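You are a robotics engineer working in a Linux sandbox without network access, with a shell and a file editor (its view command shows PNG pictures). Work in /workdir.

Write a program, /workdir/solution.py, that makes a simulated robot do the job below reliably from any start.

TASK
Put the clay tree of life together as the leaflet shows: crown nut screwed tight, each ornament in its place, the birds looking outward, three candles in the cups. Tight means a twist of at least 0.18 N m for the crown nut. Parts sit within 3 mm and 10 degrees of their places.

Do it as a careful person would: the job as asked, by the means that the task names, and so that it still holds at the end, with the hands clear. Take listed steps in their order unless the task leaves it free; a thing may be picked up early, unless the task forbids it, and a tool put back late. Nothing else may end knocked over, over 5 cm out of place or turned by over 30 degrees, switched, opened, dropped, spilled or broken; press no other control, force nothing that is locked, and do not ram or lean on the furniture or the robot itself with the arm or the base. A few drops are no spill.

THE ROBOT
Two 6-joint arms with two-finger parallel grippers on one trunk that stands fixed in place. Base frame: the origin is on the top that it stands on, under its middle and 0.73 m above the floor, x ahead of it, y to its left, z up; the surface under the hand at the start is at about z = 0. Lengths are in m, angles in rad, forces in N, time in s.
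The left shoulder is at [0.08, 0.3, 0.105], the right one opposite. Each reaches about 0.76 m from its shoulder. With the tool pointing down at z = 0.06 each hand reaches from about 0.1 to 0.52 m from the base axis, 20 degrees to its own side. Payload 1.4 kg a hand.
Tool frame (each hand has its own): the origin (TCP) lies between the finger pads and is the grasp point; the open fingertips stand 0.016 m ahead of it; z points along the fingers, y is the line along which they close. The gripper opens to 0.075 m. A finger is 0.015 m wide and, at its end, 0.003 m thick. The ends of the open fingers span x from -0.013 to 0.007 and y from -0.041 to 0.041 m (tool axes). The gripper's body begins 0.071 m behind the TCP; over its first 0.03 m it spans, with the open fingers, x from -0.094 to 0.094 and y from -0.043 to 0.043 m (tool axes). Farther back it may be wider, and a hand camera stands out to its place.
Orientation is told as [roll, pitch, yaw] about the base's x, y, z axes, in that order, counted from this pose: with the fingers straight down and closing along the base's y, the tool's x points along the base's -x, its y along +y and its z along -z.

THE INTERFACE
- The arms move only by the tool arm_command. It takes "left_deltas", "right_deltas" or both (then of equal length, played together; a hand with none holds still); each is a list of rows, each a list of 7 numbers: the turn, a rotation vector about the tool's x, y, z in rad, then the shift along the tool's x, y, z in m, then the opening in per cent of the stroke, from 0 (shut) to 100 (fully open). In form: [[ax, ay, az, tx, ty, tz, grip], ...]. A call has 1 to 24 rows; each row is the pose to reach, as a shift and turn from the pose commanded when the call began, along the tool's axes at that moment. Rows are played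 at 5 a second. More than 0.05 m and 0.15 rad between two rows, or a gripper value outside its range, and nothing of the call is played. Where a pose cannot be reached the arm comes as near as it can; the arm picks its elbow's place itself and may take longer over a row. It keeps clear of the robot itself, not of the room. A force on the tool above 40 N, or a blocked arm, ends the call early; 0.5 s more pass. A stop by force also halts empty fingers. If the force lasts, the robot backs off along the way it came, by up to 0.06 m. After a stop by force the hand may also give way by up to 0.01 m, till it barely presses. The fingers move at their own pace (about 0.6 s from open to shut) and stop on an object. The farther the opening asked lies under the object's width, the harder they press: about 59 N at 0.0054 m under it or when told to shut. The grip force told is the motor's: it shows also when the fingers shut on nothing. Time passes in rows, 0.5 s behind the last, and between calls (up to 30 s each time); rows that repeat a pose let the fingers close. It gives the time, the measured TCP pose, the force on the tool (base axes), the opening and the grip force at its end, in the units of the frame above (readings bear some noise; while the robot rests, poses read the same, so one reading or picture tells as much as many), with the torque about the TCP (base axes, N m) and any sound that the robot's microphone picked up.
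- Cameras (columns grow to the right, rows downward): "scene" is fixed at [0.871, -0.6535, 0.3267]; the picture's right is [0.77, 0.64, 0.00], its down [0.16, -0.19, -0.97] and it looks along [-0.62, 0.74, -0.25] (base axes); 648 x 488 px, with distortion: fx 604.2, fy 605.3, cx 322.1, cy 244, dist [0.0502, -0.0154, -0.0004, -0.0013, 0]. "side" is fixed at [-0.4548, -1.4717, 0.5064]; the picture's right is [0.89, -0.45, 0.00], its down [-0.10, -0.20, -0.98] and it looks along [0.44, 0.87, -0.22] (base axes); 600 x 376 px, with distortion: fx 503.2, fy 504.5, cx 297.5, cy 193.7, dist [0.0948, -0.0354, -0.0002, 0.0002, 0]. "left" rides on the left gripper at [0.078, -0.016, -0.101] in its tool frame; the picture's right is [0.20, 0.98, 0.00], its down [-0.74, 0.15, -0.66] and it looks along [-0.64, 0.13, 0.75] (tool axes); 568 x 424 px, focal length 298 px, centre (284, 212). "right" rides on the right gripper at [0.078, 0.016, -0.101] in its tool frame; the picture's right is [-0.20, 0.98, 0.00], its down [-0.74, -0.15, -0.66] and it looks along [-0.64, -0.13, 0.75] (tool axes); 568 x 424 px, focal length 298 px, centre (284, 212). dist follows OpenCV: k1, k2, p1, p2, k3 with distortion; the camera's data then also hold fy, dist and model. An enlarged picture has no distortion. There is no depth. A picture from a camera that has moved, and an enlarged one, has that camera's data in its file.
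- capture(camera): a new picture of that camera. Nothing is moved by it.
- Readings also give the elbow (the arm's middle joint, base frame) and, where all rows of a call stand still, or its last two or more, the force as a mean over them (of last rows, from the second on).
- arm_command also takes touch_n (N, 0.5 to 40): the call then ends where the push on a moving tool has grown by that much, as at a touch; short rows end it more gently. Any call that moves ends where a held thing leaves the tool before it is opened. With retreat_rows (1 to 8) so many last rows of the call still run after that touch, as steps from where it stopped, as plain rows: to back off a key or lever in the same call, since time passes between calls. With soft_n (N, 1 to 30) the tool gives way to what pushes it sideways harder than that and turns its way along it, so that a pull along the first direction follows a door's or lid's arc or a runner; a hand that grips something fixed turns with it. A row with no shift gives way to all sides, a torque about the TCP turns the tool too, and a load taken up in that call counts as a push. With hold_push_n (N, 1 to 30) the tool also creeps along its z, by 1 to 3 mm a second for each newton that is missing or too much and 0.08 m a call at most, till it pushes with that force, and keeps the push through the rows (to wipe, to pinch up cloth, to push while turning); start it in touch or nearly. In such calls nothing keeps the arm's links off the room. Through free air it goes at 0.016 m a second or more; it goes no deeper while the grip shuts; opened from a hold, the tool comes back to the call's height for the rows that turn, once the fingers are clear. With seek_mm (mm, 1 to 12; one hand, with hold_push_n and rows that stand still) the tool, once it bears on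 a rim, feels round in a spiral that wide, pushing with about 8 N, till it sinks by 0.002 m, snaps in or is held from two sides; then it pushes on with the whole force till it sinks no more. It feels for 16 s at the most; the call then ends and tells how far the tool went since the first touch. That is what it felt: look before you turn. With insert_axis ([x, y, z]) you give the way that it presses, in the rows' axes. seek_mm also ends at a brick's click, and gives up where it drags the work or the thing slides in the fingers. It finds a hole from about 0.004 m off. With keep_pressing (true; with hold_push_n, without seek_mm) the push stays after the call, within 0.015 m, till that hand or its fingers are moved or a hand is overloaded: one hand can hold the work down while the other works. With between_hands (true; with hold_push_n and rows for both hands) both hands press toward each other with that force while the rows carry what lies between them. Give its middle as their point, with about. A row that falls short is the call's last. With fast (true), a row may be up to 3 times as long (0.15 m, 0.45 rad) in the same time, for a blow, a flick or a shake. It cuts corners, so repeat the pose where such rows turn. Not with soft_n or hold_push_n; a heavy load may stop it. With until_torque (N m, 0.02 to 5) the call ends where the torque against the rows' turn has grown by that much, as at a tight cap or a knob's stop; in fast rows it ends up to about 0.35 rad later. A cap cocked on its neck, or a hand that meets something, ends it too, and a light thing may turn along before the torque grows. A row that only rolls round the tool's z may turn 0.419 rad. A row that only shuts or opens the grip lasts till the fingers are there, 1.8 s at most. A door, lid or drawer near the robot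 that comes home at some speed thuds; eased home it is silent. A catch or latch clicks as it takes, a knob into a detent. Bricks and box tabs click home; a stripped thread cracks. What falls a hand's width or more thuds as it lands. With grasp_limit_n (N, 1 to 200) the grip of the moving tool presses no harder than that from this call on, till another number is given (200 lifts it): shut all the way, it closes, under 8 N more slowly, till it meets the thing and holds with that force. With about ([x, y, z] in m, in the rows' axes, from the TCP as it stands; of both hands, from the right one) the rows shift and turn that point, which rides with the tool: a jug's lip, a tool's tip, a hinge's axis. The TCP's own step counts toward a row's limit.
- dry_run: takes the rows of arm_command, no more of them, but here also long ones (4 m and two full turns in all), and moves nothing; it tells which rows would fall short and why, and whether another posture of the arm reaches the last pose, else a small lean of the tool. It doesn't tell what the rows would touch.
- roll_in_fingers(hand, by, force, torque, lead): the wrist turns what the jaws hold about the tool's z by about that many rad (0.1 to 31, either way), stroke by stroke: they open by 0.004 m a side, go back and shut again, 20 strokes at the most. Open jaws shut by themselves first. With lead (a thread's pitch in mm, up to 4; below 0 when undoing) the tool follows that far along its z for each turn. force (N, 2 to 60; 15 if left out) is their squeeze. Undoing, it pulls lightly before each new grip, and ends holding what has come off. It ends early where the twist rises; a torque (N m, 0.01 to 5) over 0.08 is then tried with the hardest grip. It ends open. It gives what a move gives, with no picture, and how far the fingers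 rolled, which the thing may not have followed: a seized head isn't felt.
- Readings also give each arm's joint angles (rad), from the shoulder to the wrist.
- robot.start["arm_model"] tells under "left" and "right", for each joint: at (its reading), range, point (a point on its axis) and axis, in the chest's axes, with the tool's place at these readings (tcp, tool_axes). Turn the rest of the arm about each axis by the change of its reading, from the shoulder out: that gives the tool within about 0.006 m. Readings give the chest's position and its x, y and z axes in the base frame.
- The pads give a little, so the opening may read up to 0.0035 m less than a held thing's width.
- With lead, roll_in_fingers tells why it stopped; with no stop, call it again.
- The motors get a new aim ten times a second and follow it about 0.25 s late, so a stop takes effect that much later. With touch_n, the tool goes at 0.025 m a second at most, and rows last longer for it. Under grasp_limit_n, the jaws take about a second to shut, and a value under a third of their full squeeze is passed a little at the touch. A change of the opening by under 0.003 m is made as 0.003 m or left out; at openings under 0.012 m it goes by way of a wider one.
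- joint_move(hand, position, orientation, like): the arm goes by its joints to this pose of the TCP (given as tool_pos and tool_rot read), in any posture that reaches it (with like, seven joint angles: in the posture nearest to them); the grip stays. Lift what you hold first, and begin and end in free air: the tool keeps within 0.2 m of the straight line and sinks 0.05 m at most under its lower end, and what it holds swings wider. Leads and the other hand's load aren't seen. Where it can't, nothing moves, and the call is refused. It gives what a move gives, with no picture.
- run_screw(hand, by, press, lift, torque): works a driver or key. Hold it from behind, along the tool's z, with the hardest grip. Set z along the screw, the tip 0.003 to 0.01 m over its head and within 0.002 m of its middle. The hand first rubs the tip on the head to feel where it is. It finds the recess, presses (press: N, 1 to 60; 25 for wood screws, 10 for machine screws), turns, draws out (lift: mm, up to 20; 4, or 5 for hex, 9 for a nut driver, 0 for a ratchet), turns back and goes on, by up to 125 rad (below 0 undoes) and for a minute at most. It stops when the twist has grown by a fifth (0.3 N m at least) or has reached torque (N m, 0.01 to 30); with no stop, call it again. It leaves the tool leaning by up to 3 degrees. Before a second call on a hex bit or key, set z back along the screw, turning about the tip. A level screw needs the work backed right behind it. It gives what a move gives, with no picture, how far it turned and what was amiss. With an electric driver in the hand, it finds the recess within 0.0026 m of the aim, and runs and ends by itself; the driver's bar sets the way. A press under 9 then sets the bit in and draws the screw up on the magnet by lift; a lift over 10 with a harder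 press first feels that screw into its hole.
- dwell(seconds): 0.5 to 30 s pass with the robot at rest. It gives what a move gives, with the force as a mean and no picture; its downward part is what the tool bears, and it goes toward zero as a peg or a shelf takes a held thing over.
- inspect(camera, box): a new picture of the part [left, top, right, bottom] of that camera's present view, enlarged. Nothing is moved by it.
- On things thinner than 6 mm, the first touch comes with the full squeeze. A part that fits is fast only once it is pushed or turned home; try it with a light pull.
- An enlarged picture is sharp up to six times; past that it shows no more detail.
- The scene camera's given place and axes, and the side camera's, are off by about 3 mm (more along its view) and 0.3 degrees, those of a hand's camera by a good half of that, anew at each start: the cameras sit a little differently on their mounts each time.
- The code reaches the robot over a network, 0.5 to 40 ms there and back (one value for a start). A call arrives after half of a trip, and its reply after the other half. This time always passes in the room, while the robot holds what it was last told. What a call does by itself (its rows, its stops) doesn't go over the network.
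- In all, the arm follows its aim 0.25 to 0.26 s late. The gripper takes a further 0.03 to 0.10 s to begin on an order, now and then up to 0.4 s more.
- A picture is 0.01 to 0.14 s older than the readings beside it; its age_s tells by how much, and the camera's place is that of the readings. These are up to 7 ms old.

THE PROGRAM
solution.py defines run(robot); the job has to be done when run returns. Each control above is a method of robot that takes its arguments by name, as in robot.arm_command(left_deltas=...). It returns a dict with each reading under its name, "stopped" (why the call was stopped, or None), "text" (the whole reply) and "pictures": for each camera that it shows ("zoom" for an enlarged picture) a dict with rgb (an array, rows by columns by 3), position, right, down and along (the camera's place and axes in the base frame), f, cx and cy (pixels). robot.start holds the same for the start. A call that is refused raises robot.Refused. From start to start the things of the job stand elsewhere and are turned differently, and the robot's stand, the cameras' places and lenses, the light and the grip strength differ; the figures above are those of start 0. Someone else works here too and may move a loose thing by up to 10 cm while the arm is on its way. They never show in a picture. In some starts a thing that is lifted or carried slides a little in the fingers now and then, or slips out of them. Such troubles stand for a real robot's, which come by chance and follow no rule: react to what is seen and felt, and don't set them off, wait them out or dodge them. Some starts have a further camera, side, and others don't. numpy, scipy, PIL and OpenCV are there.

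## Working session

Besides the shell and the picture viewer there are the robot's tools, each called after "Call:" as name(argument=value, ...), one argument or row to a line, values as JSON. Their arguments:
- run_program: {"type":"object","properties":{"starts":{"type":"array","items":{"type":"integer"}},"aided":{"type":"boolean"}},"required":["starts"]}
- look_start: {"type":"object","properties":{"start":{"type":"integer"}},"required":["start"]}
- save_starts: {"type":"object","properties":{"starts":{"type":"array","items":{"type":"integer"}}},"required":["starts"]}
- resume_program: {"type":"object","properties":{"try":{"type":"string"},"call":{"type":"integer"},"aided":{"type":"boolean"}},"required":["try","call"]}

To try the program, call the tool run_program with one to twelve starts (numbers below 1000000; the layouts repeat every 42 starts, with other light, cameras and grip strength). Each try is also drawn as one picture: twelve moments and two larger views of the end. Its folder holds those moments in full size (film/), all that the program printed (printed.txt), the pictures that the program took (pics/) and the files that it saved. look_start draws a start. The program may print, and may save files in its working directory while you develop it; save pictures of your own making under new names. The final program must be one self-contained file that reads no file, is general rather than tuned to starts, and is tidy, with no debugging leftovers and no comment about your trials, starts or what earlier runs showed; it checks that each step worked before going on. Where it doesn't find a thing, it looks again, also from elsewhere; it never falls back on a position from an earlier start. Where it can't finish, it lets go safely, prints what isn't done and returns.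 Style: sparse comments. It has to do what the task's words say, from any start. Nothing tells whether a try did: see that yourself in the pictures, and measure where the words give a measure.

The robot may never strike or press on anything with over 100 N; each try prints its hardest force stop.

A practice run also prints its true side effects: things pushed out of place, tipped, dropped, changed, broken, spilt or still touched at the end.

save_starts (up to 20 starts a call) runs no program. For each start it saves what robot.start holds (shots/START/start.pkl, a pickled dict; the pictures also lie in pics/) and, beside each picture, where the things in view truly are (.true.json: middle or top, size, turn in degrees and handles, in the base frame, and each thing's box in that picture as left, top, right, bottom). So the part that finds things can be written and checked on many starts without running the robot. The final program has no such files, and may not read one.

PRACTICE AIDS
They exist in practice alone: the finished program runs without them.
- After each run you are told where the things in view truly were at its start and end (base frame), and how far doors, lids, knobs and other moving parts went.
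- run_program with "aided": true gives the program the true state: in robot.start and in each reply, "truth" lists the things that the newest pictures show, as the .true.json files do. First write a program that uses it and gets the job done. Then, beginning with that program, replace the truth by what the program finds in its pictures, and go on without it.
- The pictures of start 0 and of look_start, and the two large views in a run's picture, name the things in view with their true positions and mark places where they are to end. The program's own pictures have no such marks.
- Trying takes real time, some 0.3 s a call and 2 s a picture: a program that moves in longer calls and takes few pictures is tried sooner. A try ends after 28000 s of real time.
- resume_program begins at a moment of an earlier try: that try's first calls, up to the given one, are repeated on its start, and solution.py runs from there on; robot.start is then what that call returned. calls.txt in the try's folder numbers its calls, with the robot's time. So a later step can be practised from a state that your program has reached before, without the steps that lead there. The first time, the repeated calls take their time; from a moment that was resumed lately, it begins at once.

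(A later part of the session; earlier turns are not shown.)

```bash
cd /workdir && cat src/f_plan.py
```

```text
# ---------------------------------------------------------------- planning

BACK = 0.045
SLACK = 0.015
JOINT_EFFORT = np.array([1.5, 1.5, 1.2, 0.7, 0.7, 0.5])


class Limb:
    """An arm in some postures, as an obstacle."""
    colour = None

    def __init__(self, arm, postures, margin):
        X, radii = arm.balls(np.array(postures), arm.opening)
        keep = (radii > 0.008) | (np.arange(len(radii)) % 3 == 0)
        self.middles, self.radii = X[:, keep].reshape(-1, 3), np.tile(radii[keep] + margin, len(X))
        self.points = np.vstack([self.middles - 0.09, self.middles + 0.09])

    def field(self, X):
        return np.concatenate([(cdist(x, self.middles) - self.radii).min(1) for x in np.array_split(X, len(X) // 4000 + 1)])


def beyond(hull, X):
    """How far points lie outside a convex outline on the table."""
    return (X[..., :2] @ hull.equations[:, :2].T + hull.equations[:, 2]).max(-1)


class Unseen:
    """The room that unknown things might fill: under a floor, and beyond the fence round the kit or else far ahead."""
    name, colour, points = "unseen", None, np.array([[-2, -2, 0], [2, 2, 0.3]])

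    def __init__(self):
        self.floor, self.fence = -1.0, None

    def field(self, X):
        z = X[:, 2]
        far = 0.87 * (0.43 - X[:, 0]) + 0.5 * z if self.fence is None else 0.8 * z + 0.6 * (0.06 - beyond(self.fence, X))
        return np.minimum(np.maximum(far, z - 0.29), z - self.floor)


def clearance(arm, Q, opening, things, load=None):
    """How far links, hand and load (a kind, its pose in the tool's frame) keep from things, table and upper arm."""
    X, radii = arm.balls(Q, opening)
    body = slice(len(LINK_RADII) - 2, len(LINK_RADII) + 19)
    own = (np.linalg.norm(X[:, body, None] - X[:, None, :3], axis=-1) - radii[body, None] - radii[:3]).min((1, 2))
    least = np.min([distances(things, X, radii), 2.5 * (X[..., 2] - radii).min(1) + 0.001, own], 0)
    if load is not None:
        X = apply(arm.forward(Q) @ load[1], load[0].balls)
        least = np.min([least, distances(things, X, 0.002), X[..., 2].min(1)], 0)
    return least


def stations(arm, holds, poses, away, things):
    """For each hold and each pose of a part, the cost of taking it there and shifting it away, or the reverse."""
    grasps, widths, _ = map(np.array, zip(*holds))
    tools = poses[None] @ grasps[:, None]
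    stops = [tools, tools @ pose(None, -BACK * EZ), shifted(tools, away)]
    Q, room = arm.solve(np.array(stops))
    room = room.min(0)
    ok = (room > 0.01) & (np.abs(Q - Q[0]).max((0, -1)) < 1.0)
    clear = np.zeros(ok.shape)
    for width in np.unique(widths):
        pick = np.nonzero(ok & (widths == width)[:, None])
        least = np.full(len(pick[0]), 0.04)
        for stop, share, opening in ((0, 1, SLACK), (1, 0.45, SLACK), (1, 1, SLACK), (2, 0.4, 0), (2, 1, 0)):
            live = least > 0.0005
            if live.any():
                q = (1 - share) * Q[0][pick][live] + share * Q[stop][pick][live]
                least[live] = np.minimum(least[live], clearance(arm, q, width + opening, things))
        clear[pick] = least
    reach = np.linalg.norm(tools[..., :2, 3] - arm.base[:2, 3], axis=-1)
    cost = 0.04 / np.maximum(room, 0.01) + 0.005 / np.maximum(clear, 5e-4) + 0.15 * np.abs(Q[0, ..., 4]) + 0.04 * Q[0, ..., 5] ** 2
    ok, sight = clear > 0.0005, np.linspace(0.35, 1, 6)[:, None] * arm.lens[:3, 3]
    cost[ok] += 150 * np.maximum(0.012 - distances(things, apply(tools[ok], np.vstack([sight, sight - sight[:, 2:] * BACK / sight[-1, 2] * EZ])), 0.0), 0)
    return np.where(ok, cost + 3 * np.maximum(reach - 0.42, 0), np.inf)


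def find_path(arm, goal, opening, things, doubts, load, rng):
    """Postures that lead to the goal at a safe distance from things and from doubtful room, or None.
    Only near an end that lies closer to either may the way do so too."""
    ends = np.array([arm.q, goal])
    tools, slope = arm.forward(ends), 0.5
    tight = [clearance(arm, ends, opening, group, load) for group in (things, doubts)]

    def free(Q):
        away, ok = cdist(arm.forward(Q)[:, :3, 3], tools[:, :3, 3]), np.ones(len(Q), bool)
        for group, least, gain in zip((things, doubts), tight, (0.18, slope)):
            need = np.minimum(0.6 * least, least) - 0.001 + np.where(least < 0, gain, 0.18) * away
            ok &= clearance(arm, Q, opening, group, load) > np.minimum(need.min(1), 0.022)
        return ok

    def passable(a, b):
        Q = np.linspace(a, b, int(norm((b - a) * JOINT_EFFORT) / 0.045) + 3)[1:-1]
        return free(Q[::4]).all() and free(Q).all()

    if passable(*ends):
        return ends[1:]
    above = arm.solve(np.array([shifted(T, h * EZ) for T in tools for h in (0.04, 0.09, 0.15)]))[0]
    for count, spread, slope in ((60, 0.15, 0.5), (150, 0.3, 0.4), (400, 0.6, 0.18)):
        along = np.clip(rng.uniform(-0.4, 1.4, (count, 1)), 0, 1)
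        nodes = ends[0] + along * (ends[1] - ends[0]) + rng.normal(size=(count, 6)) * rng.uniform(0, spread, (count, 1))
        nodes[:, 1] -= rng.uniform(0, 2 * spread + 0.2, count)
        nodes = np.clip(np.vstack([nodes, above, arm.trail]), JOINT_LOW + 0.12, JOINT_HIGH - 0.12)
        nodes = np.vstack([ends, nodes[free(nodes) & (arm.solve(arm.forward(nodes))[1] > 0.03)]])
        lengths = cdist(nodes * JOINT_EFFORT, nodes * JOINT_EFFORT) + 0.1
        tried = np.zeros(lengths.shape, bool)
        for _ in range(2 * count):
            far, before = dijkstra(lengths, indices=1, return_predecessors=True)
            if far[0] > 1e3:
                break
            way = [0]
            while way[-1] != 1:
                way.append(before[way[-1]])
            for a, b in zip(way, way[1:]):
                if not tried[a, b] and not passable(nodes[a], nodes[b]):
                    lengths[a, b] = lengths[b, a] = 1e6
                    break
                tried[a, b] = True
            else:
                return nodes[way[1:]]
    return None
```

```bash
cd /workdir && cat src/h_hands.py
```

```text
# ---------------------------------------------------------------- taking, placing and turning

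PITCH = 0.001
STEP = 5 * DEG


class Place:
    """Where a part is to sit, on the table or in its host's frame, and how deep it goes in or on.
    Above and below are its neighbours on the trunk; way is how a part was last brought to it."""

    def __init__(self, name, kind, seat, on=None, depth=0.0):
        self.name, self.kind, self.seat, self.on, self.depth = name, kind, seat, on, depth
        self.rise = max(depth + 0.02, 0.025)
        self.part = self.above = self.below = self.way = None

    @property
    def marks(self):
        """The parts by which it is found in a picture, the best first."""
        return [p.part for p in (self.on, self.below) if p and p.part]

    @property
    def pose(self):
        return self.seat if self.on is None else (self.on.part or self.on).pose @ self.seat

    @property
    def askew(self):
        return 0.0 if self.kind.round else wrap(heading(self.part.pose) - heading(self.pose))

    def ways(self):
        """The poses in which the part may be brought, and what each costs. A bird can be turned once it sits."""
        if self.on is None or len(self.kind.copies) > 1:
            return self.pose @ self.kind.copies, 0.0
        yaws = np.radians(np.arange(-180, 180, 15))
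        return self.pose @ pose(spin(2, yaws)), 0.6 * (yaws != 0) + 0.1 * np.abs(yaws)


class Hands(Table):
    """The single acts of the job. Each checks its outcome and raises Trouble if that is amiss."""

    def __init__(self, robot):
        super().__init__(robot)
        self.failures, self.missed = 0, Counter()

    def costs(self, arm, holds, poses, away, things):
        things = things + self.neighbour(arm, [self.other(arm).home])
        batch = 6000 // max(len(poses), 1) + 1
        return np.vstack([stations(arm, holds[k:k + batch], poses, away, things) for k in range(0, len(holds), batch)])

    def rise_for(self, thing):
        """How far a thing has to be lifted to come free."""
        rises = np.array([0.025, 0.04, 0.06, 0.085, 0.115])
        return rises[np.argmax(distances(self.standing(thing), thing.balls + rises[:, None, None] * EZ, 0.0) > 0.006)]

    def exits(self, thing):
        """Shifts that set a thing free: straight up, or sideways where the tree hangs over it."""
        def free(away, things, start=0 * EZ):
            clear = distances(things, thing.balls + start + np.linspace(0, 1, 10)[:, None, None] * away, 0.0)
            return clear.min() > min(clear[0], 0.005) - 0.0015

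        up, tree = self.rise_for(thing) * EZ, [t for t in self.standing(thing) if t.host]
        if free(up, tree):
            return [up]
        sideways = np.c_[disc(0, 0, 0.055), np.full(12, 0.006)]
        return [d for d in sideways if free(d, self.standing(thing)) and free(up, tree, d)] or [up]

    def bear(self, arm, goal, height, pace=0.3, tolerance=None, **options):
        """Moves the load straight to this height over a pose; returns by how much it stays above that."""
        T = shifted(arm.load.kind.like(goal, arm.load.pose), height * EZ) @ inv(arm.held)
        self.follow_up(arm, arm.line(T, pace, arm.held[:3, 3], **options))
        if tolerance:
            self.follow_up(arm, arm.settle(T, tolerance, arm.held[:3, 3]))
        return arm.load.pose[2, 3] - goal[2, 3] - height

    def locate(self, views, thing, reaches):
        """Corrects the pose of a thing that is at rest; returns how far it was off."""
        fit, before = self.fit(views, thing, information([0.03, 0.03, 0.1], [0.008, 0.008, 0.0025]), reaches), thing.centre
        if fit.score < 0.3:
            if thing.host is None:
                self.forget(thing)
            raise Trouble(f"the {thing.kind.name} is not where it was")
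        self.move(thing, fit.pose)
        return norm(thing.centre - before)

    def let_go(self, arm, opening):
        arm.load = None
        arm.jaws(opening)
        arm.line(arm.tool @ pose(None, -BACK * EZ))

    @contextmanager
    def hand_at(self, arm, thing, grasp, width):
        """Brings the open fingers round a thing and yields the tool's pose; unless they take it, they then back off."""
        planned, fingers = thing.pose, hand_balls(arm.hand, width + SLACK)

        def goal(back=0.0):
            x = gap(planned @ grasp, thing.kind.like(thing.pose, planned) @ grasp)
            T = nudged(planned @ grasp, np.r_[x[:2].clip(-0.04, 0.04), x[2:]])
            low = (apply(T, fingers[:, :3])[:, 2] - fingers[:, 3]).min()
            return shifted(T, max(0.002 - low, 0) * EZ) @ pose(None, -back * EZ)

        self.park(self.other(arm))
        if not self.visit(arm, arm.solve(goal(BACK))[0], width + SLACK):
            raise NoWay(f"no free way to the {thing.kind.name}")
        views = [self.look(arm, thing.points, 0.015)]
        off = self.locate(views, thing, WIDE)
        q, room = arm.solve(goal())
        if off > 0.012 or room < -0.03 or distances(self.standing(thing), *arm.balls(q[None], width + SLACK))[0] < -0.003:
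            raise Trouble(f"the {thing.kind.name} has moved")
        self.follow_up(arm, arm.settle(goal(BACK), 0.003))
        try:
            for back, guard in ((0.02, {}), (0.0, {"touch_n": 20})):
                self.follow_up(arm, arm.line(goal(back), **guard))
                views[-1].slack = 0.0015
                views = [views[-1], self.look(arm, thing.points, 0.008)]
                self.locate(views, thing, NARROW)
                self.follow_up(arm, arm.settle(goal(back), 0.0015, tries=2, **guard))
            yield goal()
        finally:
            if not arm.load:
                self.let_go(arm, width + SLACK)
                if thing.host is None:
                    self.move(thing, thing.kind.settled(thing.pose))

    def pinch(self, arm, width, squeeze):
        arm.jaws(0, squeeze)
        if not max(width - 0.006, 0.001) < arm.opening < width + 0.006:
            self.missed[width] += 1
            raise Trouble("the fingers did not close as they should")

    def take(self, arm, thing, grasp, width):
        hold, things = [Hold(grasp, width, 0)], self.obstacles(thing)
        away = min(self.exits(thing), key=lambda d: self.costs(arm, hold, thing.pose[None], d, things).min())
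        with self.hand_at(arm, thing, grasp, width) as goal:
            self.pinch(arm, width, thing.kind.squeeze)
            arm.load, arm.held = thing, inv(goal) @ thing.pose
            arm.held[[0, 2], 3] = (inv(arm.tool) @ thing.pose)[[0, 2], 3]
        self.follow_up(arm, True)
        self.bear(arm, thing.pose, away[2], 0.5)
        if away[:2].any():
            self.bear(arm, shifted(thing.pose, away), -away[2])
        self.look_at_load(arm)

    def fit_load(self, arm, views, reaches):
        """Finds how the load sits in the fingers, also if it has slid; returns how far its lower end was off."""
        thing, tool = arm.load, arm.tool
        belief = information([0.05, 0.12, 0.05], [0.003, 0.002, 0.003], tool[:3, :3], thing.centre - tool[:3, 3])
        fit, before = self.fit(views, thing, belief, reaches), thing.pose[:3, 3]
        if len(views) == 1:
            unmoved = self.fit(views, thing, 50 * belief, reaches)
            fit = unmoved if unmoved.score > fit.score - 0.08 else fit
        down = tool[:3, :3] @ unit(tool[2, :3] * [-1, 0, -1])
        for enough, tilts, slides in ((0.75, [0], (-7, 7, 14, 21)), (0.4, (-0.25, 0.25), (-7, 0, 7, 14, 21))):
            if fit.score < enough:
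                starts = [nudged(thing.pose, np.r_[a * tool[:3, 1], s * MM * down], tool[:3, 3]) for a in tilts for s in slides]
                slid = max((self.fit(views, thing, belief, WIDE[1:], start) for start in starts), key=lambda f: f.score)
                fit = slid if slid.score > fit.score + 0.12 else fit
        if fit.score < 0.25:
            raise Trouble(f"the {thing.kind.name} does not show in the fingers")
        self.move(thing, fit.pose)
        arm.held = inv(tool) @ thing.pose
        return norm(thing.pose[:3, 3] - before)

    def look_at_load(self, arm):
        self.fit_load(arm, [self.look(arm, arm.load.points, 0.01)], WIDE[1:])

    def holding_costs(self, arm, poses, rise):
        return self.costs(arm, [Hold(inv(arm.held), arm.opening, 0)], poses, rise * EZ, self.obstacles(arm.load))[0]

    def bring(self, arm, place):
        """Carries the load to over a place; returns its pose there in the place's frame."""
        ways, extra = place.ways()
        cost = self.holding_costs(arm, ways, place.rise) + extra
        if np.isinf(cost.min()):
            raise NoWay(f"the {place.kind.name} is not held so that it can be put down there")
        way = ways[np.argmin(cost)]
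        self.travel(arm, arm.solve(shifted(way, place.rise * EZ) @ inv(arm.held))[0])
        return inv(place.pose) @ way

    def set_down(self, arm, place):
        """Puts the load on the table. One that may topple or roll has to be found anew."""
        thing = arm.load
        goal = place.pose @ self.bring(arm, place)
        try:
            self.look_at_load(arm)
        except Trouble:
            print(f"the {thing.kind.name} is set down by feel")
        else:
            self.bear(arm, goal, 0.007, tolerance=0.002)
        goal = thing.kind.like(goal, thing.pose)
        arm.line(shifted(goal, -0.003 * EZ) @ inv(arm.held), 0.2, free=False, rest=2, touch_n=15)
        self.move(thing, goal)
        self.let_go(arm, arm.opening + SLACK)
        if thing.kind.pinned or goal[2, 2] < 0.99:
            return self.forget(thing)
        self.locate([self.look(arm, thing.points, 0.02)], thing, WIDE)
        self.move(thing, thing.kind.settled(thing.pose))

    # ------------------------------------------------------------ on the tree

    def unwatched(self, arm, point):
        """The cost of working at a point too near to the other arm's base for that arm to watch."""
        return np.clip(50 * (0.33 - norm((point - BASE[self.other(arm).hand])[:2])), 0, 2.5)

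    def post(self, arm, point, postures, without):
        """Sends the other arm to where it sees a point from the side; returns the arms that watch."""
        eye, own = self.other(arm), point - (arm.forward(postures[0]) @ arm.lens)[:3, 3]
        for far, steep in ((0.45, (8, 40)), (0.65, (5, 70))):
            Q, rays = self.viewpoints(eye, point, 0.17, far, [without], steep, postures, 6000)
            if len(Q):
                across = np.abs(np.cross(unit(rays * [1, 1, 0]), unit(own * [1, 1, 0]))[:, 2])
                cost = 3 * np.linalg.norm((eye.forward(Q) @ eye.lens)[:, :3, 3] - point, axis=1) - 2 * rays[:, 2]
                cost += 0.3 * np.linalg.norm((Q - eye.q) * JOINT_EFFORT, axis=1) - 4 * np.minimum(across, 0.9)
                if any(self.visit(eye, q, may_clear=False) for q in Q[np.argsort(cost)[:3]]):
                    return [arm, eye]
        self.park(eye, False)
        return [arm]

    def follow_host(self, views, host):
        """Takes note if the tree has shifted or the host has turned on the trunk."""
        fit = self.fit(views, host, information([0.002, 0.002, 0.06], [0.004, 0.004, 0.001]), WIDE)
        change = gap(host.pose, host.kind.like(fit.pose, host.pose))
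        if fit.score > 0.4 and norm(change[3:5]) + host.kind.radius * abs(change[2]) > 0.0025:
            self.move(self.foot, shifted(self.foot.pose, change[3:] * [1, 1, 0]))
            self.move(host, swivelled(host.pose, change[2]))

    def anchored(self, views, marks):
        """Those views that show one of the marks, each with its camera shifted so that it shows where it is known."""
        found = []
        for view in map(copy.copy, views):
            view.slack = 5e-5
            for mark in marks:
                fit = self.fit([view], mark, information([0.005, 0.005, 0.01], 0.002), NARROW)
                if fit.score > 0.3:
                    view.pose = mark.pose @ inv(mark.kind.like(fit.pose, mark.pose)) @ view.pose
                    found.append(view)
                    break
        return found

    def sight(self, arms, place, thing, whole):
        """Pictures of a part at its place: close up, or with all of its host, which is then followed."""
        host, mouth = place.on.part, apply(place.pose, place.depth * EZ)
        near = thing.points[np.linalg.norm((thing.points - mouth)[:, :2], axis=1) < 0.07]
        points = np.vstack([thing.points, host.points] if whole else [near, mouth + 0.02 * (CORNERS - EZ / 2)])
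        views = [self.look(arm, points, 0.01) for arm in arms]
        if whole:
            for view in views:
                view.slack = 0.001
            self.follow_host(views, host)
        return views

    def watch(self, arms, place, whole=False):
        """Measures the first arm's load against its place's host; returns how far it was off."""
        views = self.anchored(self.sight(arms, place, arms[0].load, whole), place.marks)
        if not views:
            raise Trouble(f"the {place.on.name} is not where it was")
        return self.fit_load(arms[0], views, WIDE[1:] if whole else NARROW)

    def insert(self, arm, place):
        """Sets the load in or on its place under the eyes of both hands."""
        thing = arm.load
        way = place.way = self.bring(arm, place)
        seated, backed = arm.solve(place.pose @ way @ inv(arm.held) @ pose(np.array([np.eye(3)] * 2), [0 * EZ, -BACK * EZ]))[0]
        arms = self.post(arm, apply(place.pose, (place.depth + 0.002) * EZ), [arm.q, (arm.q + seated) / 2, seated, backed], thing)
        self.watch(arms, place, True)
        for attempt in range(4):
            aside = pose(None, np.r_[self.rng.normal(size=2), 0] * 0.0006 * (attempt > 1)) @ way
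            for _ in range(4):
                self.bear(arm, place.pose @ aside, place.depth + 0.0035)
                if self.watch(arms, place) < 0.0015:
                    break
            self.bear(arm, place.pose @ aside, place.depth + 0.002, tolerance=0.0008)
            if self.descend(arms, place, aside):
                break
            self.bear(arm, thing.pose, place.pose[2, 3] + place.depth + 0.005 - thing.pose[2, 3])
        else:
            raise Trouble(f"the {place.name} does not go in")
        self.let_go(arm, arm.opening + SLACK)
        thing.host, place.part = place.on.part, thing
        self.move(thing, place.pose if len(thing.kind.copies) > 1 else place.pose @ way)
        self.verify(arms, place)

    def descend(self, arms, place, way):
        """Goes down by stages, so that a part that meets a rim presses but lightly; tells whether it got home."""
        for sunk in (0.005, 0.017, 0.1):
            height = max(place.depth - sunk, -0.001)
            allowed = 0.003 if height >= 0 else 0.006
            short = self.bear(arms[0], place.pose @ way, height, 0.25 if sunk < 0.1 else 0.4, free=False)
            if sunk == 0.005 or short > allowed:
                self.watch(arms, place)
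                if arms[0].load.pose[2, 3] - place.pose[2, 3] - height > allowed:
                    return False
            if height < 0:
                return True

    def sits(self, views, place):
        """Whether the pictures show the part on its seat; its turn is taken from them."""
        thing, kind = place.part, place.kind
        self.move(thing, pose(spin(2, heading(thing.pose)), place.pose[:3, 3]))
        views = self.anchored(views, place.marks) or views
        fit = self.fit(views, thing, information([0.06, 0.06, 0.15], [0.0015, 0.0015, 0.004]), NARROW)
        good = fit.score > 0.4 and norm(apply(fit.pose, kind.centre) - thing.centre) < 0.003 and fit.pose[2, 2] > np.cos(8 * DEG)
        if good:
            self.move(thing, pose(spin(2, heading(fit.pose)), place.pose[:3, 3]))
        return good, fit

    def verify(self, arms, place):
        if not self.sits(self.sight(arms, place, place.part, True), place)[0]:
            raise Trouble(f"the {place.name} is not seen on its seat")

    def best_stroke(self, thing, starts, turns, sink=0.0):
        """The arm, grasp, width and turn by which a seated part can be turned farthest toward one of the turns.
        The hand may begin at any of the starts, which are counted in steps round the part."""
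        kind, best = thing.kind, (-np.inf,)
        yaws, things = pose(spin(2, STEP * np.arange(72))), self.obstacles(thing) + [t for t in self.things if t.host is thing]
        for arm, wanted in itertools.product(self.arms, turns):
            cost = self.costs(arm, kind.holds, shifted(thing.pose, -sink * EZ) @ yaws, sink * EZ, things) + self.unease(kind.holds)[:, None]
            steps = int(np.sign(wanted)) * np.arange(min(np.ceil(abs(wanted) / STEP), 33) + 1, dtype=int)
            worst = np.maximum.accumulate(cost[:, (np.array(starts)[:, None] + steps) % 72], 2)
            done = np.minimum(np.abs(steps) * STEP, abs(wanted))
            merit = np.where(steps != 0, 2 * (done - abs(wanted)) + (done == abs(wanted)) - worst, -np.inf)
            merit -= 0.5 * self.unwatched(arm, thing.centre)
            g, start, k = np.unravel_index(np.argmax(merit), merit.shape)
            grasp, width, _ = kind.holds[g]
            best = max(best, (merit.max(), arm, yaws[starts[start]] @ grasp, width, np.sign(wanted) * done[k]), key=lambda b: b[0])
        if len(best) == 1:
            raise NoWay(f"the {kind.name} cannot be turned")
        return best[1:]

    def whim(self, count):
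        """Chance costs that lead to other choices after a failure."""
        return self.rng.uniform(0, 0.25 * min(self.failures, 6), count)

    def unease(self, holds):
        return [hold.awkward + self.missed[hold.width] for hold in holds] + self.whim(len(holds))

    def swivel(self, arm, start, axis, a, b, pace=1.0, **options):
        """Turns the hand from one angle off its start to another, about the upright axis through a point."""
        poses = np.array([swivelled(start, x, axis) for x in np.linspace(a, b, int(abs(b - a) / 0.05) + 2)])
        self.follow_up(arm, arm.follow(np.clip(arm.solve(poses)[0], JOINT_LOW, JOINT_HIGH), pace, **options))

    def face(self, place):
        """Turns a seated part about its axis toward the heading that it should have."""
        thing, wanted = place.part, -place.askew
        other_way = [wanted - 2 * np.pi * np.sign(wanted)] * bool(abs(wanted) > 1)
        arm, grasp, width, by = self.best_stroke(thing, [0], [wanted] + other_way)
        with self.hand_at(arm, thing, grasp, width) as start:
            by -= wrap(wanted + place.askew)
            self.pinch(arm, width, 15)
            self.swivel(arm, start, thing.pose[:3, 3], 0, by, 0.7, free=False, rest=2)
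            self.move(thing, swivelled(thing.pose, gap(start, arm.tool)[2]))
        self.verify([arm], place)

    def follow_crown(self, arms, place):
        """Pictures of the nut, anchored on the part under it. The tree creeps as the nut is turned, and is followed."""
        bough, views = place.below.part, self.sight(arms, place.below, place.part, False)
        for view in views[1:]:
            view.slack = 0.001
        fit = self.fit(views, bough, information([0.005, 0.005, 0.1], [0.003, 0.003, 0.001]), WIDE)
        if fit.score < 0.3:
            raise Trouble(f"the {place.below.name} is not where it was")
        change = gap(bough.pose, fit.pose)
        self.move(self.foot, shifted(swivelled(self.foot.pose, change[2]), change[3:] * [1, 1, 0]))
        return self.anchored(views, [bough])

    def thread_left(self, arms, place):
        """Measures how far the nut stands above the part under it."""
        nut, home = place.part, place.below.pose[2, 3] + place.below.kind.shape[0].points[:, 2].max()
        fit = self.fit(self.follow_crown(arms, place), nut, information(0.03, [0.001, 0.001, 0.003]), NARROW)
        if fit.score < 0.3:
            raise Trouble("the nut is not seen on its thread")
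        left = np.clip(fit.pose[2, 3] - home, 0, 0.007)
        place.seat = shifted(place.seat, (home + left - place.pose[2, 3]) * EZ)
        self.move(nut, shifted(nut.pose, (home + left - nut.pose[2, 3]) * EZ))
        return left

    def nut_dots(self, arm, place):
        """The ten red dots round the nut as a wave in the frame of the part under it: its phase is ten times their turn."""
        for view in self.follow_crown([arm], place):
            frame = pose(place.below.part.pose[:3, :3], [*place.below.part.pose[:2, 3], place.pose[2, 3]])
            eye = apply(inv(frame), view.pose[:3, 3])
            a, z = np.meshgrid(np.arctan2(eye[1], eye[0]) + np.arange(-36, 36) * DEG, [0.025, 0.026, 0.027])
            rgb = view.sample(view.project(apply(frame, np.stack([0.015 * np.cos(a), 0.015 * np.sin(a), z], -1))))
            return np.mean((1 - rgb[..., 1] / (rgb[..., 0] + 1)) * np.exp(10j * a))
        return 0j

    def tighten(self, place):
        """Runs the nut down in long strokes with a light grip, and the last of the way in short steps."""
        nut, left = place.part, 0.007
        arm, grasp, width, by = self.best_stroke(nut, range(72), [-33 * STEP], 0.008)
        with self.hand_at(arm, nut, grasp, width) as start:
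            drop, axis = -by / (2 * np.pi) * PITCH, nut.pose[:3, 3]
            sweep = arm.solve(np.array([swivelled(start, a, axis) for a in np.linspace(0, by, 9)]))[0]
            arms = self.post(arm, nut.centre - 0.012 * EZ, sweep, nut)
            for count in range(int(9 * PITCH / drop)):
                seen = self.thread_left(arms, place)
                if count * drop > 2.5 * PITCH and seen > 5.3 * PITCH:
                    nut.host = place.part = None
                    break
                left = min(seen, left - drop / 2)
                start, axis = shifted(start, nut.pose[:3, 3] - axis), nut.pose[:3, 3]
                self.follow_up(arm, arm.settle(start, 0.0012, tries=1))
                if left > drop + 0.65 * PITCH:
                    self.pinch(arm, width, 8)
                    self.swivel(arm, shifted(start, -0.003 * EZ), axis, 0, by, free=False)
                elif self.firm_up(arm, place, start, width, by):
                    return
                arm.jaws(width + SLACK)
                self.swivel(arm, shifted(start, nut.pose[:3, 3] - axis), nut.pose[:3, 3], by, 0)
        raise Trouble("the nut does not get tight")

    def firm_up(self, arm, place, start, width, by):
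        """One stroke in short steps. Once the nut lags behind a light grip, the hardest one takes over and bears down, so
        that the foot holds on the table. Tells whether the nut then stands, so that the fingers slip or the tree turns along."""
        axis, angles = place.part.pose[:3, 3], np.linspace(0, by, int(-by / (12 * DEG)) + 2)
        self.pinch(arm, width, 10)
        dots, twist, stands, hard = self.nut_dots(arm, place), 0.0, 0, False
        try:
            for a, b in zip(angles, angles[1:]):
                self.swivel(arm, shifted(start, -(0.006 if hard else 0.003) * EZ), axis, a, b, 0.6, free=False)
                torque = arm.reply[arm.hand + "_wrist_torque"][2]
                before, dots, twist = dots, self.nut_dots(arm, place), max(twist, torque)
                clear = min(abs(before), abs(dots)) > 0.03
                share = abs(np.angle(dots / before)) / 10 / (a - b) if clear else 0.5 * (torque < 0.3)
                stands += hard and share < 0.4
                if stands >= (2 if twist > 0.28 else 4):
                    return True
                if share < 0.6 and not hard:
                    hard = True
                    self.pinch(arm, width, 200)
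            return False
        finally:
            arm.line(arm.tool, free=False)
```

```bash
cd /workdir && cat src/i_job.py
```

```text
# ---------------------------------------------------------------- the job

Leg = namedtuple("Leg", "cost arm thing grasp width end")


def leaflet_steps(kinds):
    """The leaflet's steps (mm). The foot's -y is its front and its -x the left."""
    def step(name, kind, host, at, depth, yaw=0.0):
        steps.append(Place(name, kinds[kind], pose(spin(2, yaw), np.array(at) * MM), host, depth * MM))
        return steps[-1]

    steps = []
    base = step("foot", "foot", None, (0, 0, 0), 0)
    sides = (("left", -1), ("right", 1))
    for kind, row, y in (("pomegranate", "front", -41), ("cactus", "back", 41)):
        for side, s in sides:
            step(f"{row} {side} {kind}", kind, base, (36 * s, y, 21.6), 15.3)
    long = step("long bough", "long bough", base, (0, 0, 50.5), 98.5)
    for kind, (side, s) in zip(("pink flower", "orange flower"), sides):
        step(kind, kind, long, (90 * s, 0, 18.5), 15.3)
    middle = step("bead", "bead", base, (0, 0, 76.3), 72.7)
    short = step("short bough", "short bough", base, (0, 0, 112.2), 36.8)
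    crown = step("crown nut", "crown nut", base, (0, 0, 144), 5)
    for low, high in ((long, middle), (middle, short), (short, crown)):
        low.above, high.below = high, low
    for kind, (side, s) in zip(("teal bird", "yellow bird"), sides):
        step(kind, kind, short, (52 * s, 0, 26.5), 15, np.pi * (s < 0))
    step("top candle", "candle", crown, (0, 0, 18), 16)
    for side, s in sides:
        step(f"{side} candle", "candle", long, (135 * s, 0, 38), 16)
    return steps


class Job(Hands):
    """Chooses the acts, and takes stock after a trouble."""

    def __init__(self, robot):
        super().__init__(robot)
        self.steps = leaflet_steps(self.kinds)
        self.named = {place.name: place for place in self.steps}
        self.kit = [place.kind for place in self.steps]
        self.surveyed = self.stand_chosen = self.tight = self.reviewed = False
        self.turns = Counter()

    def loose(self):
        return [t for t in self.things if t.host is None and t is not self.foot]

    def ghosts(self, before=None):
        """The parts that are still to come, up to a place."""
        return [Thing(p.kind, p.pose) for p in itertools.takewhile(lambda p: p is not before, self.steps) if not p.part]

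    def swept(self):
        """Where the long bough may get to when the tree turns along with the nut."""
        place = self.named["long bough"]
        return [Thing(place.kind, swivelled(place.pose, -a * DEG)) for a in (15, 30, 45) if not self.tight]

    def free_spots(self, thing, count):
        """Random lays on the table, away from everything and from the tree to come."""
        kind, rng, same = thing.kind, self.rng, thing.kind.resting(thing.pose[:3, :3])
        lays, rests, laid = map(np.array, zip(*kind.lays, (same, same, 6.5)))
        pick = rng.integers(len(lays), size=20 * count)
        at = rng.uniform([0.13, -0.5, 0], [0.48, 0.5, 0], (len(pick), 3))
        frames = pose(spin(2, rng.uniform(0, 2 * np.pi, len(pick))), at)
        spots, rests = frames @ lays[pick], frames @ rests[pick]
        ghosts = [g for g in self.ghosts() + self.swept() if thing is not self.foot]
        X = apply(spots, kind.balls[::3])
        free = (distances(self.standing(thing) + ghosts, X, 0.0) > 0.032) & (beyond(self.yard, X).max(1) < 0.01)
        free = np.flatnonzero(free)[:count]
        crowd = 0.04 - distances([t for t in self.loose() if t is not thing], at[free, None], 0.05)
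        return spots[free], rests[free], laid[pick[free]] + 15 * crowd

    def route(self, thing, place, direct, batches, without=()):
        """The first leg of the cheapest way to a place: straight there, or to a spot from where it goes on better."""
        kind, things = thing.kind, self.obstacles(thing, *without)
        ways, extra = place.ways()
        later = things + self.ghosts(place)
        holds = kind.holds + (kind.spare_holds(thing.pose) if batches and thing.pose[2, 2] < 0.9 else [])
        unease = self.unease(holds)
        taking = np.min([[self.costs(arm, holds, thing.pose @ kind.copies, away, things) for arm in self.arms]
                         for away in self.exits(thing)], 0)
        take = taking.min(2) + unease + self.whim((2, 1))
        put = np.array([(self.costs(arm, holds, ways, place.rise * EZ, later) + extra).min(1) for arm in self.arms])
        put += [[self.unwatched(arm, place.pose[:3, 3]) * bool(place.on)] for arm in self.arms]
        put[:, len(kind.holds):] = np.inf

        def at(spots, other_end):
            poses = (spots[:, None] @ kind.copies).reshape(-1, 4, 4)
            cost = np.full((*take.shape, len(poses)), np.inf)
            for arm, row, wanted in zip(self.arms, cost, np.isfinite(other_end)):
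                if wanted.any():
                    row[wanted] = self.costs(arm, list(itertools.compress(holds, wanted)), poses, 0.025 * EZ, later)
            return cost.reshape(*take.shape, len(spots), len(kind.copies)).min(3)

        totals, ends = [take + put + (0 if direct else np.inf)], [place]
        hopeless = np.isinf(take.min()) or direct and np.isinf(put.min())
        for _ in range(0 if hopeless else batches):
            spots, rests, laid = self.free_spots(thing, 40)
            there, again = at(spots, take), at(rests, put)
            onward = (again + (put + unease)[..., None]).min((0, 1))
            onward = np.minimum(onward, 9 + 2 * np.minimum(there, again).min(1).clip(0, 2).sum(0))
            totals += list(np.moveaxis(take[..., None] + there + onward + laid + 1.0, 2, 0))
            ends += [Place("free spot", kind, spot) for spot in spots]
            if np.min(totals) < 6.5:
                break
        k, a, g = np.unravel_index(np.argmin(totals), np.shape(totals))
        return Leg(totals[k][a, g], self.arms[a], thing, kind.copies[np.argmin(taking[a, g])] @ holds[g].grasp, holds[g].width, ends[k])

    def carry(self, leg):
        self.take(leg.arm, leg.thing, leg.grasp, leg.width)
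        if leg.end.on is None:
            self.set_down(leg.arm, leg.end)
            return self.seek(0.06)
        for tries_left in (2, 1, 0):
            try:
                return self.insert(leg.arm, leg.end)
            except Trouble as trouble:
                if not (leg.arm.load and tries_left) or isinstance(trouble, NoWay):
                    raise
            self.withdraw(leg.arm)
            self.find_foot()
            self.look_at_load(leg.arm)

    def shut_in(self, thing, ghost):
        """Whether a part to come would touch a loose thing or keep the hands from it."""
        def access(holds, things):
            return min(self.costs(arm, holds, thing.pose @ thing.kind.copies, 0.025 * EZ, things).min() for arm in self.arms)

        if norm(thing.centre - ghost.centre) > thing.kind.radius + ghost.kind.radius + 0.1:
            return False
        if distances([ghost], thing.balls[None], 0.0)[0] < 0.006 + 0.12 * ghost.kind.radius:
            return True
        rest = self.fixed() + [t for t in self.things if t.host or t is self.foot and t.kind is not ghost.kind]
        holds = thing.kind.holds
        if np.isinf(access(holds, rest)):
            holds = holds + thing.kind.spare_holds(thing.pose)
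        cost = access(holds, rest + [ghost])
        return cost > 2.5 and cost > access(holds, rest) + 1

    def move_aside(self, things):
        """Moves the first of the things that can be moved; tells whether there was one."""
        for thing in things:
            leg = self.route(thing, next(p for p in self.steps[::-1] if p.kind is thing.kind), False, 3)
            if np.isfinite(leg.cost):
                self.carry(leg)
                return True
        return False

    def fill(self, place):
        """Makes one move toward filling a place."""
        if not any(t.kind is place.kind for t in self.things if t.host is None):
            self.seek(0.45)
        parts, ghost = [t for t in self.things if t.kind is place.kind and t.host is None], Thing(place.kind, place.pose)
        others = [t for t in self.loose() if t not in parts]
        if not parts:
            raise Trouble(f"no {place.kind.name} is to be found")
        if self.move_aside(t for t in others if self.shut_in(t, ghost)):
            return
        if any(distances([ghost], t.balls[None], 0.0)[0] < 0.002 for t in others):
            raise NoWay("a thing that cannot be moved is in the way")
        for batches, enough in ((0, 4.5), (4, 8.0)):
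            leg = min((self.route(t, place, True, batches) for t in parts), key=lambda leg: leg.cost)
            if leg.cost < enough:
                return self.carry(leg)
        near = sorted(others, key=lambda t: min(norm(t.centre - u.centre) for u in parts + [ghost]) - t.kind.radius)
        for without in [[t] for t in near[:8]] + [near[:4]]:
            if any(self.route(t, place, True, 2, without).cost < leg.cost - 2.5 for t in parts) and self.move_aside(without):
                return
        if np.isfinite(leg.cost):
            return self.carry(leg)
        for thing in parts:
            self.forget(thing)
        raise NoWay(f"the {place.kind.name} cannot be reached")

    def choose_stand(self):
        """Where the foot is to stand: facing the robot, handy for both arms, with little to be cleared away."""
        grid = np.mgrid[0.18:0.42:0.012, -0.42:0.421:0.012, -120:-59:15].reshape(3, -1).T
        facing = pose(spin(2, -np.pi / 2))
        stands = np.concatenate([[self.foot.kind.like(self.foot.pose, facing)], pose(spin(2, grid[:, 2] * DEG), grid * [1, 1, 0])])
        x, y, moved = stands[:, 0, 3], stands[:, 1, 3], np.arange(len(stands)) > 0
        cost = ((x - 0.3) / 0.11) ** 4 + np.hypot(y, 0.1) / 0.08 + ((heading(stands) + np.pi / 2) / 0.7) ** 2 + moved + self.whim(len(x))
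        cost += 15 * np.maximum(0.35 - cdist(stands[:, :3, 3], list(BASE.values())).min(1), 0)
        base, boughs = apply(stands, np.zeros((1, 3)) + 0.01 * EZ), apply(stands, np.outer(np.linspace(-0.14, 0.14, 9), EX) + 0.075 * EZ)
        rim = base + np.c_[disc(0, 0, 0.074, 24), np.zeros(24)]
        cost += 50 * moved * (distances(self.fixed(), rim, 0.0) < 0.012) + 50 * (distances(self.fixed(), boughs, 0.025) < 0.015)
        cost += 40 * (0.04 - distances([t for t in self.fixed() if "rack" not in t.kind.name], boughs, 0.11)).clip(0.0)
        cost += 100 * np.maximum(beyond(self.yard, np.hstack([rim, boughs])).max(1) - 0.01, 0)
        for thing in self.loose():
            upright = thing.kind.pinned and thing.pose[2, 2] > 0.9
            local = apply(inv(stands), thing.balls[::4])
            in_way = moved & (np.linalg.norm(local[..., :2], axis=-1).min(1) < 0.095)
            for yaw, name in ((0, "long bough"), (-30, "crown nut")):
                if self.kit.index(thing.kind) > self.steps.index(self.named[name]):
                    in_way |= (np.abs(local @ spin(2, yaw * DEG))[..., :2] < [0.18, 0.045]).all(2).any(1)
            cost += (0.8 + 1.2 * upright) * in_way
        best = np.argsort(cost)[:300]
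        for place in (self.named["long bough"], self.named["short bough"]):
            holds, poses = place.kind.holds, (stands[best, None] @ place.seat @ place.kind.copies).reshape(-1, 4, 4)
            put = np.min([self.costs(arm, holds, poses, place.rise * EZ, self.fixed() + [self.unseen]) for arm in self.arms], 0)
            cost[best] += 2 * (put + self.unease(holds)[:, None]).min(0).reshape(len(best), -1).min(1).clip(0, 20)
        self.steps[0].seat, self.stand_chosen = stands[best[np.argmin(cost[best])]], True

    def stand_foot(self, place):
        if not self.stand_chosen:
            self.choose_stand()
        off = gap(self.foot.kind.like(self.foot.pose, place.pose), place.pose)
        if norm(off[3:]) > 0.015 or abs(off[2]) > 0.15:
            return self.fill(place)
        self.move(self.foot, levelled(self.foot.kind.like(self.foot.pose, place.pose), self.foot.kind.centre / 4))
        if norm(self.foot.pose[:3, 3] - self.arms[0].sightings[-1][3][:3, 3]) > 0.04:
            self.learn_both(3)
        place.part = self.foot

    def screw(self, place):
        if not self.move_aside(t for t in self.loose() if any(self.shut_in(t, ghost) for ghost in self.swept())):
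            self.tighten(place)
            self.tight = True

    def straighten(self, place):
        self.turns[place] += 1
        self.face(place)

    def check(self, place, trusted=True):
        """Looks at a placed part from up to three sides. One that is not on its seat counts as loose or lost."""
        thing, tried = place.part, []
        for arm in sorted(self.arms * 2, key=lambda arm: self.rng.random())[:3]:
            self.park(self.other(arm))
            Q, rays = self.viewpoints(arm, thing.centre, 0.18, 0.45, [thing], (10, 55))
            cost = 0.3 * np.linalg.norm((Q - arm.q) * JOINT_EFFORT, axis=1) + sum(3 * rays @ ray for ray, _ in tried)
            if len(Q) and self.visit(arm, Q[np.argmin(cost)]):
                good, fit = self.sits(self.sight([arm], place, thing, True), place)
                if good:
                    return
                tried.append((rays[np.argmin(cost)], fit))
        if tried or not trusted:
            thing.host, plain = None, [fit for _, fit in tried if fit.score > 0.55]
            if plain:
                self.move(thing, max(plain, key=lambda fit: fit.score).pose)
            else:
                self.forget(thing)
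            for p in self.steps:
                if p.part and p.part.carried_by(thing):
                    p.part = None

    def review(self, _):
        """Looks the finished tree over with both hands, and more closely at what stays in doubt."""
        doubtful, middle = self.steps[1:], self.foot.centre + 0.03 * EZ
        for arm in self.arms:
            self.park(self.other(arm))
            Q, rays = self.viewpoints(arm, middle, 0.3, 0.45, self.things, (25, 55))
            cost = 0.3 * np.linalg.norm((Q - arm.q) * JOINT_EFFORT, axis=1) + 2 * np.abs(rays @ self.foot.pose[:3, 0])
            if len(Q) and self.visit(arm, Q[np.argmin(cost)]):
                view = self.look(arm, np.vstack([p.part.points for p in self.steps]), 0.01)
                doubtful = [p for p in doubtful if not self.sits([view], p)[0]]
        for place in doubtful:
            if place.part:
                self.check(place)
        self.reviewed = self.next_task()[0] == self.review

    # ------------------------------------------------------------ after a trouble

    def withdraw(self, arm):
        """Takes an arm home, with its load if it has one, and sets its command anew."""
        if arm.load and distances(self.standing(arm.load), arm.load.balls[None], 0.0)[0] < 0.004:
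            self.bear(arm, arm.load.pose, self.rise_for(arm.load))
        self.travel(arm, arm.home)
        arm.jump(arm.home)
        self.follow_up(arm, True)

    def lay_aside(self, arm):
        spots, _, laid = self.free_spots(arm.load, 300)
        poses = (spots[:, None] @ arm.load.kind.copies).reshape(-1, 4, 4)
        cost = self.holding_costs(arm, poses, 0.025).reshape(len(spots), -1).min(1) + laid
        self.set_down(arm, Place("free spot", arm.load.kind, spots[np.argmin(cost)]))

    def seek(self, spread):
        """Looks for what is lost: first in the places where it may have dropped in, then on the table."""
        if not self.missing():
            return
        near = self.lost_at
        for place in self.steps[1:]:
            if place.way is not None and not place.part and place.on.part and place.kind in self.missing():
                place.part = Thing(place.kind, place.pose @ place.way)
                place.part.host = place.on.part
                self.things.append(place.part)
                self.check(place, False)
        self.shades = self.ghosts() if self.steps[0].part else []
        try:
            with self.wary(0.085):
                self.search(near, spread)
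        finally:
            self.shades = []
        self.fence_in()

    def recover(self, place):
        """Frees the hands, then finds again the foot, the part last worked on and whatever is lost."""
        with self.wary(0.085):
            for arm in sorted(self.arms, key=lambda arm: arm.load is not None):
                self.withdraw(arm)
        self.find_foot()
        for arm in self.arms:
            if arm.load:
                self.lay_aside(arm)
        if place.on and place.part:
            self.check(place)
        if self.surveyed:
            self.seek(0.12)
        self.stand_chosen = False

    # ------------------------------------------------------------ the course of the work

    def begin(self, _):
        for arm in self.arms:
            arm.jump(arm.home)
        self.survey()
        self.surveyed = True

    def next_task(self):
        if not self.surveyed:
            return self.begin, self.steps[0]
        for place in self.steps:
            if not place.part:
                return (self.fill if place.on else self.stand_foot), place
            if place is self.named["crown nut"] and not self.tight:
                return self.screw, place
            free_to_turn = self.turns[place] < 8 if place.above is None else self.turns[place] < 2 and not place.above.part
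            if place.on and free_to_turn and abs(place.askew) > 4.5 * DEG:
                return self.straighten, place
        return self.review, self.steps[0]

    def work(self):
        """Works through the steps, trying other ways after a trouble, till all is done or it has been tried enough."""
        acts, troubles, shaken = Counter(), Counter(), None
        while not self.reviewed and sum(troubles.values()) < 50:
            task, place = (self.recover, shaken) if shaken else self.next_task()
            acts[place] += 1
            if acts[place] > 40 or troubles[place] > 12:
                break
            self.failures = troubles[place]
            try:
                task(place)
                shaken = None
            except (Trouble, self.robot.Refused) as trouble:
                print(f"{place.name}: {trouble}")
                troubles[place] += 1
                shaken = place

    def finish(self):
        """Lets go of what is still held, takes the hands away and tells what is not done."""
        for arm in self.arms:
            with suppress(Trouble, self.robot.Refused):
                if arm.load:
                    self.lay_aside(arm)
            with suppress(Trouble, self.robot.Refused):
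                self.park(arm)
        left = [p.name for p in self.steps if not p.part or p.on and abs(p.askew) > 10 * DEG]
        left += ["tightening the crown nut"] * (not self.tight)
        print("Not done: " + ", ".join(left) if left else "The tree of life is put together.")


def run(robot):
    job = Job(robot)
    try:
        job.work()
    finally:
        job.finish()
```

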